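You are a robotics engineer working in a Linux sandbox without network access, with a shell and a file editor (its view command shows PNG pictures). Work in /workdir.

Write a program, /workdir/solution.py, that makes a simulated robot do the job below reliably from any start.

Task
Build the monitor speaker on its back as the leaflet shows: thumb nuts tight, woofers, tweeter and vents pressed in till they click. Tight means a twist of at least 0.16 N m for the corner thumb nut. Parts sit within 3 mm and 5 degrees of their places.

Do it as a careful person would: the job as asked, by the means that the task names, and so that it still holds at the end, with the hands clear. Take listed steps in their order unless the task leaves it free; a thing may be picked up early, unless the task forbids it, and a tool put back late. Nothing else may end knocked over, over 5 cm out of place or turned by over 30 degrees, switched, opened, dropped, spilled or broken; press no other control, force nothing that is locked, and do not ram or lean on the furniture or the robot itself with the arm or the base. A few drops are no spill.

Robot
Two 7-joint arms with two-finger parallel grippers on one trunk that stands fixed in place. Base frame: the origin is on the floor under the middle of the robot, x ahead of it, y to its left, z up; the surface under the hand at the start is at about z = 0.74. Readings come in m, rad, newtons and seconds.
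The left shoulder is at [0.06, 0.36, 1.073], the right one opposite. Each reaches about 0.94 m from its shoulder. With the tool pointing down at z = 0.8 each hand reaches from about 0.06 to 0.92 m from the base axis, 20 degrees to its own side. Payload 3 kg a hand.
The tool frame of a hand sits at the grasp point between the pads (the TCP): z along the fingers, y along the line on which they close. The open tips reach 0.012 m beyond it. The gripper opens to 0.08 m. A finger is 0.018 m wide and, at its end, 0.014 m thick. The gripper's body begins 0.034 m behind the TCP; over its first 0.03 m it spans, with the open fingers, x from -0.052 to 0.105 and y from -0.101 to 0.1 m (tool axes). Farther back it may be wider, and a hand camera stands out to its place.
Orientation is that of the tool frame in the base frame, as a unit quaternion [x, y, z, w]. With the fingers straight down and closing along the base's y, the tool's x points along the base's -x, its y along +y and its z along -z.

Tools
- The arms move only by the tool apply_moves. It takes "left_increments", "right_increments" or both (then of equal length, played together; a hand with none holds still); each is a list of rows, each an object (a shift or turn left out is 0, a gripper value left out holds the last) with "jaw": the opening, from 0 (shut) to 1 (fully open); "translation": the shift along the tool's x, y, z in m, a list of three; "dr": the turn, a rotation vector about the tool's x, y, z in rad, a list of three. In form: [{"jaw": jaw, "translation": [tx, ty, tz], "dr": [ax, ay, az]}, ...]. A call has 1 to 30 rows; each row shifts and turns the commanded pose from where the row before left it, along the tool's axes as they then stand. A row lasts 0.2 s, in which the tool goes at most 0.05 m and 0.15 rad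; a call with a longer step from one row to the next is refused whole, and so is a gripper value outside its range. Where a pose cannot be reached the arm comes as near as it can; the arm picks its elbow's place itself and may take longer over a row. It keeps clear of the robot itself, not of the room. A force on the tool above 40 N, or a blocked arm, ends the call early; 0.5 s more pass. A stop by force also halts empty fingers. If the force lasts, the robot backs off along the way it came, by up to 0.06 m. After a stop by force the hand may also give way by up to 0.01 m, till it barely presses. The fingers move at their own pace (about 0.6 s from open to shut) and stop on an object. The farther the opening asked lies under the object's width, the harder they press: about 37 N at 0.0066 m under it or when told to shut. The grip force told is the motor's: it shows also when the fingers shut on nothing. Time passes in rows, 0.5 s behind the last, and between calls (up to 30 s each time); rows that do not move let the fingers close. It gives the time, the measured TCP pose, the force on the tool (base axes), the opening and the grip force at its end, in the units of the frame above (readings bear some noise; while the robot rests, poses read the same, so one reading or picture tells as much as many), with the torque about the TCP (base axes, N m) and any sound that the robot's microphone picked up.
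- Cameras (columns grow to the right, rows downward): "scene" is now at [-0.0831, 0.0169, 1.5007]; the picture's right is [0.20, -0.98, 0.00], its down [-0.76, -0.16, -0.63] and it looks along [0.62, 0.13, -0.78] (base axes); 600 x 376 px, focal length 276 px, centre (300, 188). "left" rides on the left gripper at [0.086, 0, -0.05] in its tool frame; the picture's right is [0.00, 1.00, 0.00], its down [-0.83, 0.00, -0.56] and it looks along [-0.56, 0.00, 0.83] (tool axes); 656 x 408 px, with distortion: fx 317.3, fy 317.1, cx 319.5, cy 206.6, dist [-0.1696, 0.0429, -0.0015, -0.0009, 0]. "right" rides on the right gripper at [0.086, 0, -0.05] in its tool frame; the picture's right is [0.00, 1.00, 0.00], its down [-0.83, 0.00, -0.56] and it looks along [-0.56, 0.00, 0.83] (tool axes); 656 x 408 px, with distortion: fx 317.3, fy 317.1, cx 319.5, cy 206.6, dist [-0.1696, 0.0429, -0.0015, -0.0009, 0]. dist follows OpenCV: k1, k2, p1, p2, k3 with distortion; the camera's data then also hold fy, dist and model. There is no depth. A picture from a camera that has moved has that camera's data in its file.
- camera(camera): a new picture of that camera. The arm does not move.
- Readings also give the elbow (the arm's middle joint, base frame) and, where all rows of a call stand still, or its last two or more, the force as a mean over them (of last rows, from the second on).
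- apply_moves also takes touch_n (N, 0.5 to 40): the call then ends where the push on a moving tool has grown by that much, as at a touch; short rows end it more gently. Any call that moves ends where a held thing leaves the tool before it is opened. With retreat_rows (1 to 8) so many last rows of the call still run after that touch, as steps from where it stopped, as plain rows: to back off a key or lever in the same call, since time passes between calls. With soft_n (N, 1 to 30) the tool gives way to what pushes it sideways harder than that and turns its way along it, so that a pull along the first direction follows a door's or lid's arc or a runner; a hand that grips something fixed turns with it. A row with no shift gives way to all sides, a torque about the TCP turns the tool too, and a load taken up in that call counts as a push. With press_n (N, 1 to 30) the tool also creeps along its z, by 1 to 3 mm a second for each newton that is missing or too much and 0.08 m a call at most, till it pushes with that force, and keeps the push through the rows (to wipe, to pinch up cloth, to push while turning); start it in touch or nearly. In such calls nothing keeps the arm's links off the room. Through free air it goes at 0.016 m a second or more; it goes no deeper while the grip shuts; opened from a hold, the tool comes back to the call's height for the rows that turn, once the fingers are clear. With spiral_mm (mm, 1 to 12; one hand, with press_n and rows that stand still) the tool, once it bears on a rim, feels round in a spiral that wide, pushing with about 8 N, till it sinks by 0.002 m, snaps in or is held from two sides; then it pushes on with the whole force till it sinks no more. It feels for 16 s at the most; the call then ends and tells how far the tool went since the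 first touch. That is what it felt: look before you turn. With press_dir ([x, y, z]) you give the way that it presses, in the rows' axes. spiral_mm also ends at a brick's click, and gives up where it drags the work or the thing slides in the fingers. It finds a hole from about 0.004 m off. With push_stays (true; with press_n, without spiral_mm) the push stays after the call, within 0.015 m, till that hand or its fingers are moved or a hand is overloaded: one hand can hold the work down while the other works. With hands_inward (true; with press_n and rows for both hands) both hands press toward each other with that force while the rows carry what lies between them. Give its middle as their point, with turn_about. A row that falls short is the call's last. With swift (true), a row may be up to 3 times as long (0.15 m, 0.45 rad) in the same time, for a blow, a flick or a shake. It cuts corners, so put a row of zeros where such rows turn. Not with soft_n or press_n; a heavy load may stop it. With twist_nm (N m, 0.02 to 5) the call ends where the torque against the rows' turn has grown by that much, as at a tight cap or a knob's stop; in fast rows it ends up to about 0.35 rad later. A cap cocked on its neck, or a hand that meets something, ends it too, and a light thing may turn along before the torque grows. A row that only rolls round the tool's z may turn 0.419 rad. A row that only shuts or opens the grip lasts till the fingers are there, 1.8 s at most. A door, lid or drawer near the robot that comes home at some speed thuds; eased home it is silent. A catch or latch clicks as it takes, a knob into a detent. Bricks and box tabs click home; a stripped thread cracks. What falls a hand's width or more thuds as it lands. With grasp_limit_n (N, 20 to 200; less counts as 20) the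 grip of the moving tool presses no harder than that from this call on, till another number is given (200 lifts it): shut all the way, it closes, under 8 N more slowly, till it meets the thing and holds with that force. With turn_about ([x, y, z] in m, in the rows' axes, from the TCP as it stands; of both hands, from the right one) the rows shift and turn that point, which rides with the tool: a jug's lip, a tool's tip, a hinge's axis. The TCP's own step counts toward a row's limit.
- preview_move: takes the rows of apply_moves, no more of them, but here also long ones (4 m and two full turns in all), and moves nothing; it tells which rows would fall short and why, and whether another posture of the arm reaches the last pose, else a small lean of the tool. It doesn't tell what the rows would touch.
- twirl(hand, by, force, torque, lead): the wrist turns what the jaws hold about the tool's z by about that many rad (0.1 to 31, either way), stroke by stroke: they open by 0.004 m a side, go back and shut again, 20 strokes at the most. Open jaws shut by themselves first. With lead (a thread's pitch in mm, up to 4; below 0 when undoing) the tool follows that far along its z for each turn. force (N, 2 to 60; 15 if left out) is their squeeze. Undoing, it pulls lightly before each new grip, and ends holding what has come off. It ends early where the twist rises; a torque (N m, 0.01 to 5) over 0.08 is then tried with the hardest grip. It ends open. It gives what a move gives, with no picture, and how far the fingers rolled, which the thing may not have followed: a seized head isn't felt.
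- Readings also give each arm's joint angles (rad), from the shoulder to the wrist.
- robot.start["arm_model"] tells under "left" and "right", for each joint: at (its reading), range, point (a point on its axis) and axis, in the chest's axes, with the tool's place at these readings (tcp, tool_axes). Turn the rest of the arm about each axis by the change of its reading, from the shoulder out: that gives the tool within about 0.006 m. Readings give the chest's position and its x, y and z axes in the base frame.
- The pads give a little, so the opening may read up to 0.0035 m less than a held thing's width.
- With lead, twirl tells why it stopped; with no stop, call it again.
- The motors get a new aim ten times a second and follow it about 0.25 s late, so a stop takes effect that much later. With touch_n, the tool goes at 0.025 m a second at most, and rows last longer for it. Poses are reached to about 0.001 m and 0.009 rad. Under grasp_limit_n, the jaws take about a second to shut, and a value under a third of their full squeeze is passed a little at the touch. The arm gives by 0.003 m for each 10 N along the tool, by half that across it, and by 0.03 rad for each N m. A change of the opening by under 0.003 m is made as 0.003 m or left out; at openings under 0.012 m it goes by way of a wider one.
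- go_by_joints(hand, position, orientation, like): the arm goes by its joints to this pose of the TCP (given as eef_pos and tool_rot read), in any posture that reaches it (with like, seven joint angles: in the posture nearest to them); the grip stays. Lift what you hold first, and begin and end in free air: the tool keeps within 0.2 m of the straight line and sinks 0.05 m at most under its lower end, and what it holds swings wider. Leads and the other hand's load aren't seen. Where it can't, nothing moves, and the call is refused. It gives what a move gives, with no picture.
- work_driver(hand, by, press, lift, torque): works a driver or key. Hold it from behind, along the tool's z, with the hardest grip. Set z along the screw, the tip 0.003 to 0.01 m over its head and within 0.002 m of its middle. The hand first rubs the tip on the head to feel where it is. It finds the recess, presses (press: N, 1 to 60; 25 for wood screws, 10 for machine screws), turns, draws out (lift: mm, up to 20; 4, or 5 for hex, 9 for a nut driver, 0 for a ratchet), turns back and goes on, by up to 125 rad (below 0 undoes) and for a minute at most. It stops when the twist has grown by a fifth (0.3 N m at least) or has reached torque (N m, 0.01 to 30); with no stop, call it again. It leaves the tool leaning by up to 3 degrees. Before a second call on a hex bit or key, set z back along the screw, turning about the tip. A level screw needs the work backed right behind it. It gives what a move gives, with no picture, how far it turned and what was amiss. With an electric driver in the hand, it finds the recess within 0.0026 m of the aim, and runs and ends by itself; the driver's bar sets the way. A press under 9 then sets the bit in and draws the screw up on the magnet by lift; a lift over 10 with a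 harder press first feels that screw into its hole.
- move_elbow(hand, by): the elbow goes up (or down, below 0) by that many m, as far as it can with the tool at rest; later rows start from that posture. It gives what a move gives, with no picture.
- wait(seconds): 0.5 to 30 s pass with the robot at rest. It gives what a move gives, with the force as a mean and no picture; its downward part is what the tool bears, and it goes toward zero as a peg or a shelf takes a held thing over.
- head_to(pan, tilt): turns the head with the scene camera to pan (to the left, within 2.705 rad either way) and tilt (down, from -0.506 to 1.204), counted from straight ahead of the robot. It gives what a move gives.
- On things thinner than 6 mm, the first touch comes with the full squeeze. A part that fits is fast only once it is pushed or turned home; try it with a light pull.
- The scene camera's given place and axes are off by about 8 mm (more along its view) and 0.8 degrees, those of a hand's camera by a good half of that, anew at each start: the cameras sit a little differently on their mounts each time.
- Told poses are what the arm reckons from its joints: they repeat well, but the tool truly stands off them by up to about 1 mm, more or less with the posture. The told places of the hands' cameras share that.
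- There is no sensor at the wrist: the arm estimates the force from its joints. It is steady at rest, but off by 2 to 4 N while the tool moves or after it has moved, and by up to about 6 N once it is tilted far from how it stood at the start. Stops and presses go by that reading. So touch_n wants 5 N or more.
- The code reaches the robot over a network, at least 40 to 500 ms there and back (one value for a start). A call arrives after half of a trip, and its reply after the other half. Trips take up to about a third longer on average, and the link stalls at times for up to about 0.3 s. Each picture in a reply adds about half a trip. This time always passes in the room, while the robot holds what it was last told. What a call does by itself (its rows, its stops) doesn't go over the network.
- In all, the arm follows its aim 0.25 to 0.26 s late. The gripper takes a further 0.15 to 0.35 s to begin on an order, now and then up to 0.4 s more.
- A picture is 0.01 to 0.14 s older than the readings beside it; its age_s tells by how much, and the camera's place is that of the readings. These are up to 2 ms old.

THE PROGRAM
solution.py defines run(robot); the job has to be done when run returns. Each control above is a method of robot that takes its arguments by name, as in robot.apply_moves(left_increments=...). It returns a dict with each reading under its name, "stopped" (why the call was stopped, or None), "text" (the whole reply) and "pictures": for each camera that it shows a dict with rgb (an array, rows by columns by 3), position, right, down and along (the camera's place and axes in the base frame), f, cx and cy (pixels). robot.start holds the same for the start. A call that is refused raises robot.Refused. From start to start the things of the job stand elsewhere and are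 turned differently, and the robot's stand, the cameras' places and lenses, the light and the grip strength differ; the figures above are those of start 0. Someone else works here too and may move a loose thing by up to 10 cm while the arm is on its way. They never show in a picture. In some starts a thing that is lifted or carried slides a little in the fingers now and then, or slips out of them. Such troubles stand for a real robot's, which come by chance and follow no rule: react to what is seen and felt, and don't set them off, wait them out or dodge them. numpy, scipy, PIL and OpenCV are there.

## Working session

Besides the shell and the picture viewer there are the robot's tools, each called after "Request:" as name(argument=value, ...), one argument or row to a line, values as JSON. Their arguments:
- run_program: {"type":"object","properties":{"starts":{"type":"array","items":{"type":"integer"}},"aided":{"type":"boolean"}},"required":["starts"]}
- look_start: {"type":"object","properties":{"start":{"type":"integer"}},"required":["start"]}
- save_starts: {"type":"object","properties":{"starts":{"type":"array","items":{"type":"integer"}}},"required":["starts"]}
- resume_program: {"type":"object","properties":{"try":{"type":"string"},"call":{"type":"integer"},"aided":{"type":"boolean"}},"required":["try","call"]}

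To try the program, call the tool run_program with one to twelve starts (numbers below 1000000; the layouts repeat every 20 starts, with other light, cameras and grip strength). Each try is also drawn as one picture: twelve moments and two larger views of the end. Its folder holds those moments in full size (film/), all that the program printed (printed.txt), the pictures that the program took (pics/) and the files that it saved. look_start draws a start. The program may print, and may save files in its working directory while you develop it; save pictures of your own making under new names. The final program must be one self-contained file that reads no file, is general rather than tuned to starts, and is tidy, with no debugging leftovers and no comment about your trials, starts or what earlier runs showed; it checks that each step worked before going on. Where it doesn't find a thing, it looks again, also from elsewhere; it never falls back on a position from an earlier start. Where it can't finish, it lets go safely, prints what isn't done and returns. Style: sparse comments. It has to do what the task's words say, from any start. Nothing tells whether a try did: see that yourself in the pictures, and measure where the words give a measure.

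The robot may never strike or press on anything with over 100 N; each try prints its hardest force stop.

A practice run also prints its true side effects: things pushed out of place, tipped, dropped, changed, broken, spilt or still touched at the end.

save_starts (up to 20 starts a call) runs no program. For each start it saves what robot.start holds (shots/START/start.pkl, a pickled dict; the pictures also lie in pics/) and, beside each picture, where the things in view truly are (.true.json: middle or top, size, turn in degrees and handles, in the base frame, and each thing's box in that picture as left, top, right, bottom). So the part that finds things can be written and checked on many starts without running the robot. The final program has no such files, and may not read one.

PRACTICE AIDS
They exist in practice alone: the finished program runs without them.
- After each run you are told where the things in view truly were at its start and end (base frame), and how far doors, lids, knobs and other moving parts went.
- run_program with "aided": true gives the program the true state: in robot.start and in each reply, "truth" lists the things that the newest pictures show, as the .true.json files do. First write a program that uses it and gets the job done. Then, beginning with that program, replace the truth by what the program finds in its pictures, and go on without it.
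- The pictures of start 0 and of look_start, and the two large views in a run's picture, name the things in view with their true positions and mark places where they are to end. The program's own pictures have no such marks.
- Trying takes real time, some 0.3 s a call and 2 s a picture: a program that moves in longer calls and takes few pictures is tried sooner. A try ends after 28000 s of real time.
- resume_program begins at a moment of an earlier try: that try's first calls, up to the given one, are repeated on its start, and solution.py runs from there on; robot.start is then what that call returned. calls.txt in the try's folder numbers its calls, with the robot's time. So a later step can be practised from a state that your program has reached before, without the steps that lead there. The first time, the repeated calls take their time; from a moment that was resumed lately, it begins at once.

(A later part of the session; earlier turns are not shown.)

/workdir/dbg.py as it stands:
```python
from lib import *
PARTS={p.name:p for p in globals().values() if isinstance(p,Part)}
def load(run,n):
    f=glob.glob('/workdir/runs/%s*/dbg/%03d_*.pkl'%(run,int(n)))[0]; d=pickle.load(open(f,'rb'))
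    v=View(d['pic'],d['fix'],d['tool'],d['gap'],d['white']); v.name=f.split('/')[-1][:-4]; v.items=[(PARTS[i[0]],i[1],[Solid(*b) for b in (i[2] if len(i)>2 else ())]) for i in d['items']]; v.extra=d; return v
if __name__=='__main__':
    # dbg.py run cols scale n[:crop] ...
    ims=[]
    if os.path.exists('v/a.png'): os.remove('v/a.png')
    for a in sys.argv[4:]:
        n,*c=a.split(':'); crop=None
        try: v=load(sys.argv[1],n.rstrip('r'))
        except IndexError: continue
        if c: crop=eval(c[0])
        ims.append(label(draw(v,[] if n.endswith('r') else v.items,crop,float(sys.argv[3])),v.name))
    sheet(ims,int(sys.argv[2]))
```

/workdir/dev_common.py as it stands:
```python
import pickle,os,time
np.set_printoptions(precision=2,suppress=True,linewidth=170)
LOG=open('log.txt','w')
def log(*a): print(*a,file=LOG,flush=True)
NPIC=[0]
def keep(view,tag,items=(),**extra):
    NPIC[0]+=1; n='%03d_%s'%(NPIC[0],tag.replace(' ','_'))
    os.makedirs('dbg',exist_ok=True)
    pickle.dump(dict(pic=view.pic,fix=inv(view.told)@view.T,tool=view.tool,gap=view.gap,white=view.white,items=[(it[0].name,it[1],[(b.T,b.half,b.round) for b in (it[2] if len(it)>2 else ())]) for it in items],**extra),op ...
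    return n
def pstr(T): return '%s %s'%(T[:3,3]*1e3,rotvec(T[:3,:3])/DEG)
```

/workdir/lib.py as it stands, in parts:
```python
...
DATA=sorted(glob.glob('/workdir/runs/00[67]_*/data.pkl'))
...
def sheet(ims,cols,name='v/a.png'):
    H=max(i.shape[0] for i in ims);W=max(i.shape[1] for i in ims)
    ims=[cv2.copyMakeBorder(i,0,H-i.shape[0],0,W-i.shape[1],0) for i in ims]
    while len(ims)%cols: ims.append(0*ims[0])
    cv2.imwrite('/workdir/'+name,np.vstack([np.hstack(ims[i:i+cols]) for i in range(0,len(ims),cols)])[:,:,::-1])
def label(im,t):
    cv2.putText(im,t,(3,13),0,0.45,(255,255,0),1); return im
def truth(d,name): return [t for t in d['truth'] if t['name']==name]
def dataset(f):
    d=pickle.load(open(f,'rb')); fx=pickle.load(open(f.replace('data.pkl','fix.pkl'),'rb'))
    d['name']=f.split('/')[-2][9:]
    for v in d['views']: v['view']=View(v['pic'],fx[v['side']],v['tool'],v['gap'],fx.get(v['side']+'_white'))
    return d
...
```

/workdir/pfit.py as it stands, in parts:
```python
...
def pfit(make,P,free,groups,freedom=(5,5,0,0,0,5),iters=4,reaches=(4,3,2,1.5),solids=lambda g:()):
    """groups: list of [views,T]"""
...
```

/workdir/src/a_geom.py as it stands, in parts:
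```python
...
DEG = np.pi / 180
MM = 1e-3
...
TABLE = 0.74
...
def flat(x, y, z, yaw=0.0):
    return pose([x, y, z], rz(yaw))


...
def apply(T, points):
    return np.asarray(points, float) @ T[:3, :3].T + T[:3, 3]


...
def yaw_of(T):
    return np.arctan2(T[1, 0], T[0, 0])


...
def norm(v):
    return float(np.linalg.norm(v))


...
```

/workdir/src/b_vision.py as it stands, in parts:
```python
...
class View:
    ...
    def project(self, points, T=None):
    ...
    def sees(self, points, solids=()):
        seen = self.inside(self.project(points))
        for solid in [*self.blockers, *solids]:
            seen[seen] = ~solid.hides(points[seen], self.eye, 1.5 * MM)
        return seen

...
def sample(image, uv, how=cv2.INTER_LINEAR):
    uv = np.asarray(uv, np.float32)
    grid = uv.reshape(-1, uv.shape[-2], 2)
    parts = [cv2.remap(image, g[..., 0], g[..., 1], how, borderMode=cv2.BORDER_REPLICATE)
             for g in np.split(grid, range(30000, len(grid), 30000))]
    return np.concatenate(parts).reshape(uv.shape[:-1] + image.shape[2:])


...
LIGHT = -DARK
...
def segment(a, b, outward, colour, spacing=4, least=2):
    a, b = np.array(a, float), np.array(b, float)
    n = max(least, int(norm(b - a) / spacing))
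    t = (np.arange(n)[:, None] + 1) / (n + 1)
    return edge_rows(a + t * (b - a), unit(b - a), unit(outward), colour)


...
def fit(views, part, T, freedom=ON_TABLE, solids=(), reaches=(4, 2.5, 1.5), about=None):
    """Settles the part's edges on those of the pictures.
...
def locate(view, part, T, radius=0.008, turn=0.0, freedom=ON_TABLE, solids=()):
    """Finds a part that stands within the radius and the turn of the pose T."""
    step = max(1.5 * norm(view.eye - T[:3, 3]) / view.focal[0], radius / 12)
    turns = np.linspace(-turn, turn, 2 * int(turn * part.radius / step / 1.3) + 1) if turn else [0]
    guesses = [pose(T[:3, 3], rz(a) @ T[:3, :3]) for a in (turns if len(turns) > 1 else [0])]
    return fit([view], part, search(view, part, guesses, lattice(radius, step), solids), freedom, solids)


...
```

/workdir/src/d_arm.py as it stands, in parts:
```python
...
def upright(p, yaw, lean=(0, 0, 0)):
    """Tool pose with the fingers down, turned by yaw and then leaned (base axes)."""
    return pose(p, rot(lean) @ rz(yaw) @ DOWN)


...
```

View /workdir/v/a.png

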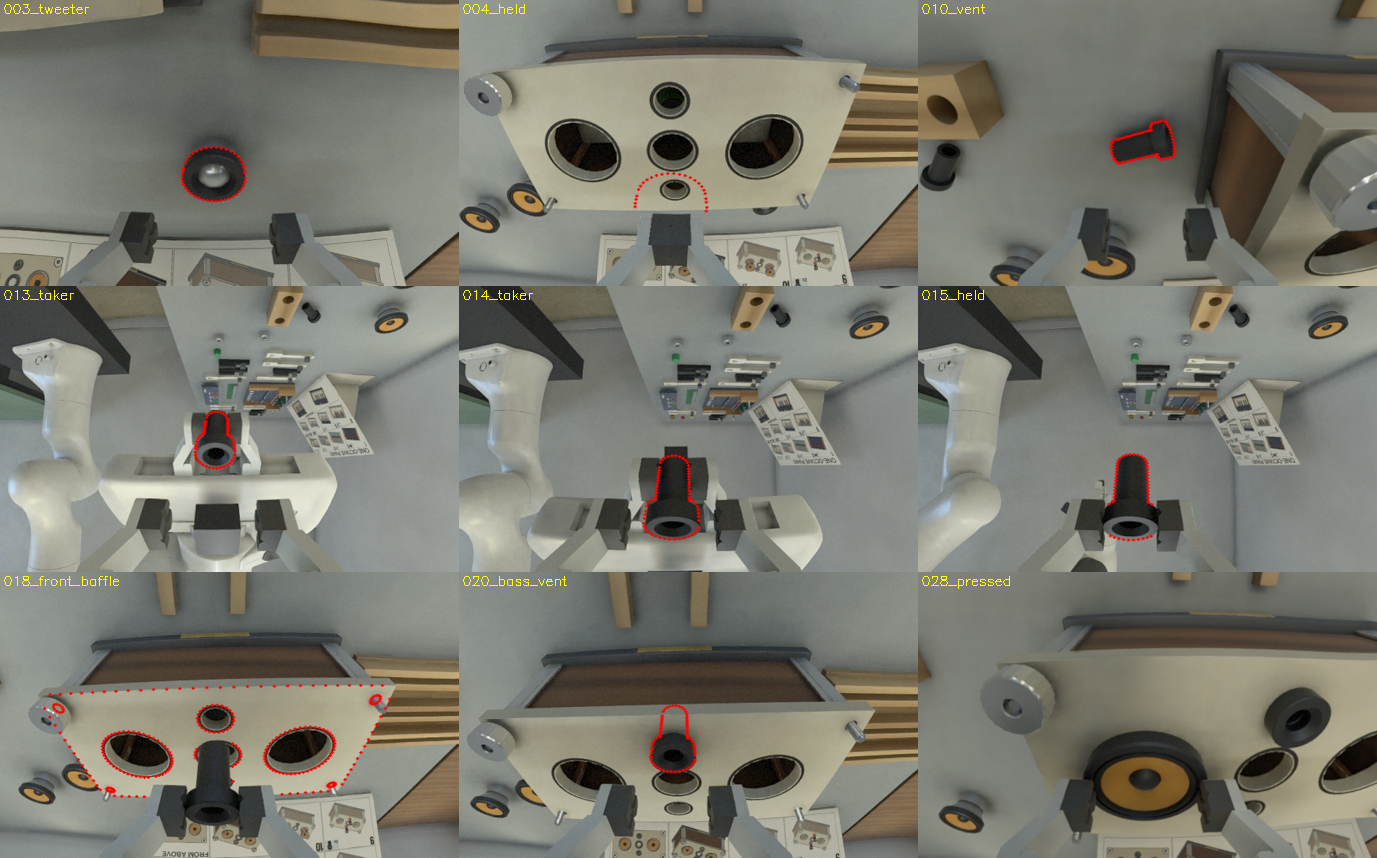

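```bash
cd /workdir
cat > t_o1.py <<'EOF'
from lib import *
CELL=.002; XS=np.arange(.2,1.0,CELL); YS=np.arange(-.7,.7,CELL)
def ortho(views,z):
    X,Y=np.meshgrid(XS,YS,indexing='ij'); P=np.stack([X,Y,0*X+TABLE+z],-1); acc=np.zeros(X.shape+(3,)); W=np.zeros(X.shape)
    for v in views:
        seen=v.sees(P.reshape(-1,3)).reshape(X.shape); w=seen/np.linalg.norm(P-v.eye,axis=-1)**8
        acc+=sample(v.image,v.project(P))*w[...,None]; W+=w
    return acc/(W[...,None]+1e-9)
ims=[]
for f in DATA[:12:2]:
    d=dataset(f); V=[v['view'] for v in d['views'] if v['tag']=='survey']
    o=ortho(V,0); ims.append(label((np.clip(o/2,0,1)**.8*255).astype(np.uint8)[::-1,::-1].copy(),d['name']))
sheet(ims,2)
EOF
time python t_o1.py
```

```text
real	0m5.626s
user	0m10.376s
sys	0m0.679s
```

View /workdir/v/a.png

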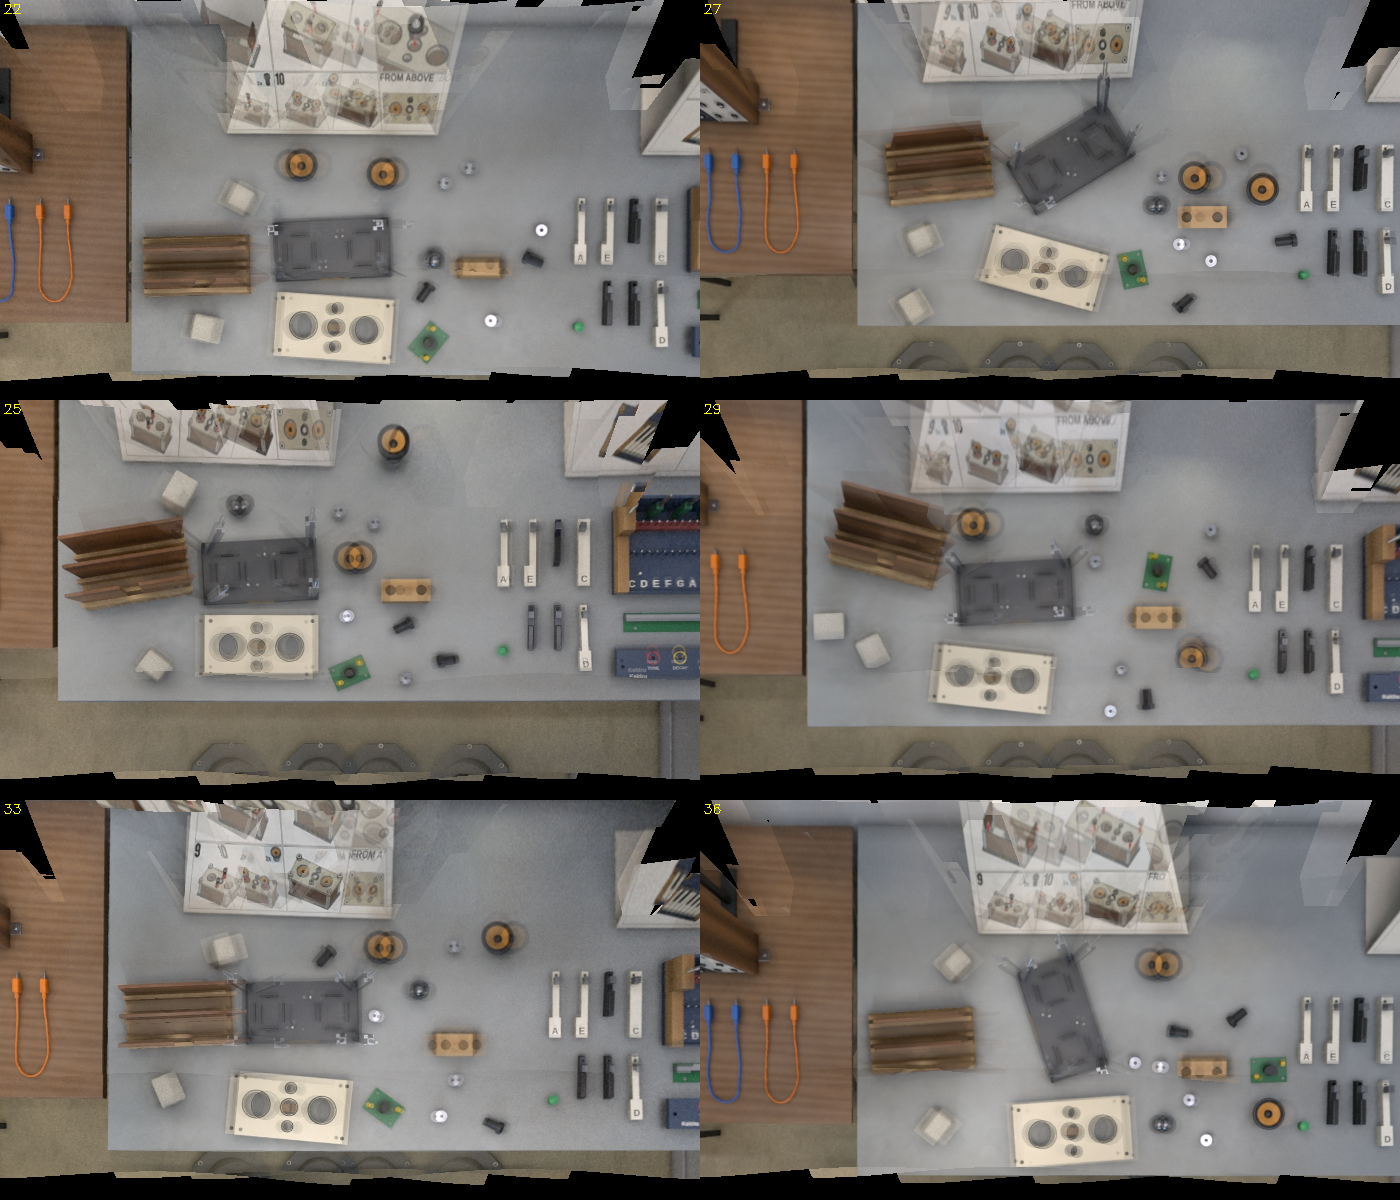

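```bash
cd /workdir && cat > t_c1.py <<'EOF'
from lib import *
from collections import defaultdict
S=defaultdict(list)
def feat(c):
    l=np.log(np.maximum(c,0.02)); return np.stack([l.mean(-1),l[...,0]-l[...,2],l[...,1]-(l[...,0]+l[...,2])/2],-1)
def circ(r,z,n=12): a=np.arange(n)*2*np.pi/n; return np.c_[r*np.cos(a),r*np.sin(a),0*a+z]
PR={'front baffle':dict(face=[[x,y,23] for x in(-95,-30,30,95) for y in(-40,40)]),'speaker frame':dict(floor=[[x,y,14] for x in(-63,0,63) for y in(-15,15)]),
'damping pad':dict(top=circ(15,30),around=circ(55,30)),'crossover board':dict(pcb=[[18,15,2],[-18,-15,2],[0,30,2],[0,-30,2]],coil=circ(6,20)),'corner thumb nut':dict(bore=circ(1,13.7),top=circ(7,13.5),around=circ(20,13.5)),
'tweeter':dict(rim=circ(14.5,23),dome=circ(3,24),mid=circ(7,24),around=circ(30,23)),'bass vent':dict(mid=circ(3,14)),'long side board':dict(face=[[x,0,65] for x in(-60,0,60)],rack=[[x,22,8] for x in(-60,0,60)])}
for f in DATA:
    d=dataset(f); V=[v['view'] for v in d['views'] if v['tag']=='survey']
    for t in d['truth']:
        for k,p in PR.get(t['name'],{}).items():
            P=apply(flat(*t['centre'][:2],TABLE,t['yaw']*DEG),np.array(p)*MM); a=0;W=0
            for v in V:
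                if v.sees(P).all(): w=norm(v.eye-P.mean(0))**-8; a=a+w*np.median(feat(sample(v.image,v.project(P)[None])[0]),0); W+=w
            if W: S[t['name']+' '+k].append(a/W)
for k,x in S.items(): x=np.array(x); print('%-28s'%k,*[np.percentile(x[:,i],[0,50,100]) for i in range(3)])
ims=[]
for f in DATA[:4]:
    d=dataset(f); V=[v['view'] for v in d['views'] if v['tag']=='survey']; b=sorted(truth(d,'long side board'),key=lambda t:t['centre'][0])[0]
    T=flat(*b['centre'][:2],TABLE,b['yaw']*DEG); v=min(V,key=lambda v:norm((v.eye-T[:3,3])[:2]))
    X,Y=np.meshgrid(np.arange(-140,140),np.arange(-90,90)); im=sample(v.rgb,v.project(apply(T,np.stack([X,Y,0*X+15],-1)*MM))); im=(255*(im/255)**.7).astype(np.uint8)
    for x in(40,140,240): im[::3,x]=255
    for y in(45,90,135): im[y,::3]=255
    ims.append(im)
sheet(ims,4)
EOF
python t_c1.py
```

```text
speaker frame floor          [-0.79 -0.64 -0.48] [-0.04 -0.03 -0.01] [-0.03 -0.02 -0.02]
crossover board pcb          [-0.89 -0.73 -0.35] [-0.35 -0.23 -0.12] [0.34 0.5  0.65]
crossover board coil         [-1.23 -1.   -0.65] [-0.07  0.    0.02] [-0.04 -0.03 -0.02]
damping pad top              [0.06 0.22 0.35] [0.08 0.14 0.18] [0.01 0.02 0.02]
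damping pad around           [-0.23 -0.1   0.11] [-0.02  0.01  0.04] [-0.    0.    0.01]
long side board face         [-1.8  -1.12 -0.42] [0.51 0.8  1.32] [-0.08 -0.02  0.07]
long side board rack         [-2.18 -0.9  -0.46] [0.14 0.67 1.41] [-0.03  0.02  0.1 ]
front baffle face            [0.27 0.37 0.51] [0.17 0.2  0.22] [0.02 0.03 0.04]
corner thumb nut bore        [-1.8  -1.05 -0.4 ] [-0.4  -0.09  0.13] [-0.07 -0.01  0.08]
corner thumb nut top         [-0.1   0.37  0.88] [-0.11 -0.05 -0.01] [-0.05 -0.03 -0.01]
corner thumb nut around      [-0.22 -0.06  0.06] [-0.02  0.    0.03] [-0.01 -0.    0.01]
tweeter rim                  [-1.3  -0.96 -0.7 ] [-0.05 -0.02  0.02] [-0.04 -0.03  0.01]
tweeter dome                 [-0.18  0.08  0.37] [-0.06 -0.02  0.02] [-0.03 -0.02 -0.01]
tweeter mid                  [-0.92 -0.59 -0.49] [-0.08 -0.03  0.  ] [-0.03 -0.01 -0.  ]
tweeter around               [-0.2  -0.05  0.02] [-0.02 -0.    0.03] [-0.01 -0.    0.01]
bass vent mid                [-1.36 -1.05 -0.81] [-0.07 -0.01  0.03] [-0.04 -0.03 -0.  ]
```

View /workdir/v/a.png

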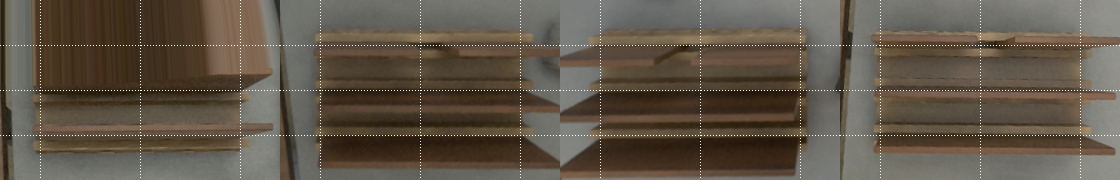

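```bash
cd /workdir && cat > t_l1.py <<'EOF'
from pfit import *
class Lf:
    radius=.3; solids=[]
    def __init__(s,**k): s.__dict__.update(k)
    def edges(s,eye):
        up=np.array([np.sin(s.lean*DEG),0,np.cos(s.lean*DEG)]); b=np.array([0,0,s.z])
        return np.vstack([segment(b+[0,-s.w,0],b+[0,s.w,0],-up,LIGHT,8)]+[segment(b+[0,q*s.w,0],b+[0,q*s.w,0]+up*200,[0,q,0],LIGHT,5) for q in(-1,1)])
G=[]
for k,(x,y) in zip((0,2,4,6,8,10),((.733,.035),(.84,.045),(.873,.245),(.817,.07),(.767,.125),(.733,-.06))):
    d=dataset(DATA[k]); V=[v['view'] for v in d['views'] if v['tag']=='survey' and abs(v['tool'][1,3])<.2]
    best=max((locate(V[0],Lf(lean=l,w=210,z=0),flat(x,y,TABLE),.012,0) for l in(10,15,20,25)),key=lambda f:f.count); G.append([V,best.T])
for l in (10,14,18,22,26): print(l,[round(fit(g[0],Lf(lean=l,w=210,z=0),g[1],reaches=(8,5,3,2)).share,2) for g in G])
P=pfit(Lf,dict(lean=18,w=210,z=0),['lean','w','z'],G,(9,9,0,0,0,5),reaches=(8,5,3,2)); print([(g[1][:2,3].round(3),round(yaw_of(g[1])/DEG,1)) for g in G])
EOF
python t_l1.py
```

```text
10 [0.44, 0.45, 0.63, 0.52, 0.53, 0.43]
14 [0.45, 0.48, 0.65, 0.59, 0.54, 0.46]
18 [0.45, 0.49, 0.7, 0.61, 0.56, 0.49]
22 [0.46, 0.51, 0.7, 0.6, 0.57, 0.53]
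26 [0.49, 0.58, 0.66, 0.61, 0.56, 0.61]
{'lean': 29.99, 'w': 210.49, 'z': 5.46} med 0.302
[(array([0.73, 0.04]), np.float64(-0.5)), (array([0.83, 0.05]), np.float64(1.1)), (array([0.87, 0.24]), np.float64(-1.4)), (array([0.81, 0.07]), np.float64(0.4)), (array([0.76, 0.13]), np.float64(-1.9)), (array([ 0.73, -0.07]), np.float64(-0.2))]
```

```bash
cd /workdir && ls && wc -l src/*.py *.py && cat build.sh
```

```text
__pycache__
base0.py
build.sh
dbg.py
dev_collect.py
dev_common.py
dev_r.py
dev_x1.py
dev_x2.py
dump.py
fix0.pkl
lib.py
mont.py
pfit.py
pics
runs
shots
show.py
solution.py
src
start0
t_b1.py
t_c1.py
t_cal.py
t_cal2.py
t_fr.py
t_fr2.py
t_l1.py
t_o1.py
t_p1.py
t_p2.py
t_p3.py
t_reach.py
v
vis0.py
    70 src/a_geom.py
   349 src/b_vision.py
   164 src/c_parts.py
    94 src/d_arm.py
    44 base0.py
    16 dbg.py
    44 dev_collect.py
    11 dev_common.py
    33 dev_r.py
    32 dev_x1.py
    70 dev_x2.py
     7 dump.py
    35 lib.py
    14 mont.py
    36 pfit.py
    17 show.py
   791 solution.py
    15 t_b1.py
    27 t_c1.py
    46 t_cal.py
    16 t_cal2.py
    19 t_fr.py
    11 t_fr2.py
    13 t_l1.py
    13 t_o1.py
    45 t_p1.py
    37 t_p2.py
    45 t_p3.py
    12 t_reach.py
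    59 vis0.py
  2185 total
#!/bin/sh
cd /workdir; cat src/*.py dev_common.py "$@" > solution.py; python -m py_compile solution.py
```

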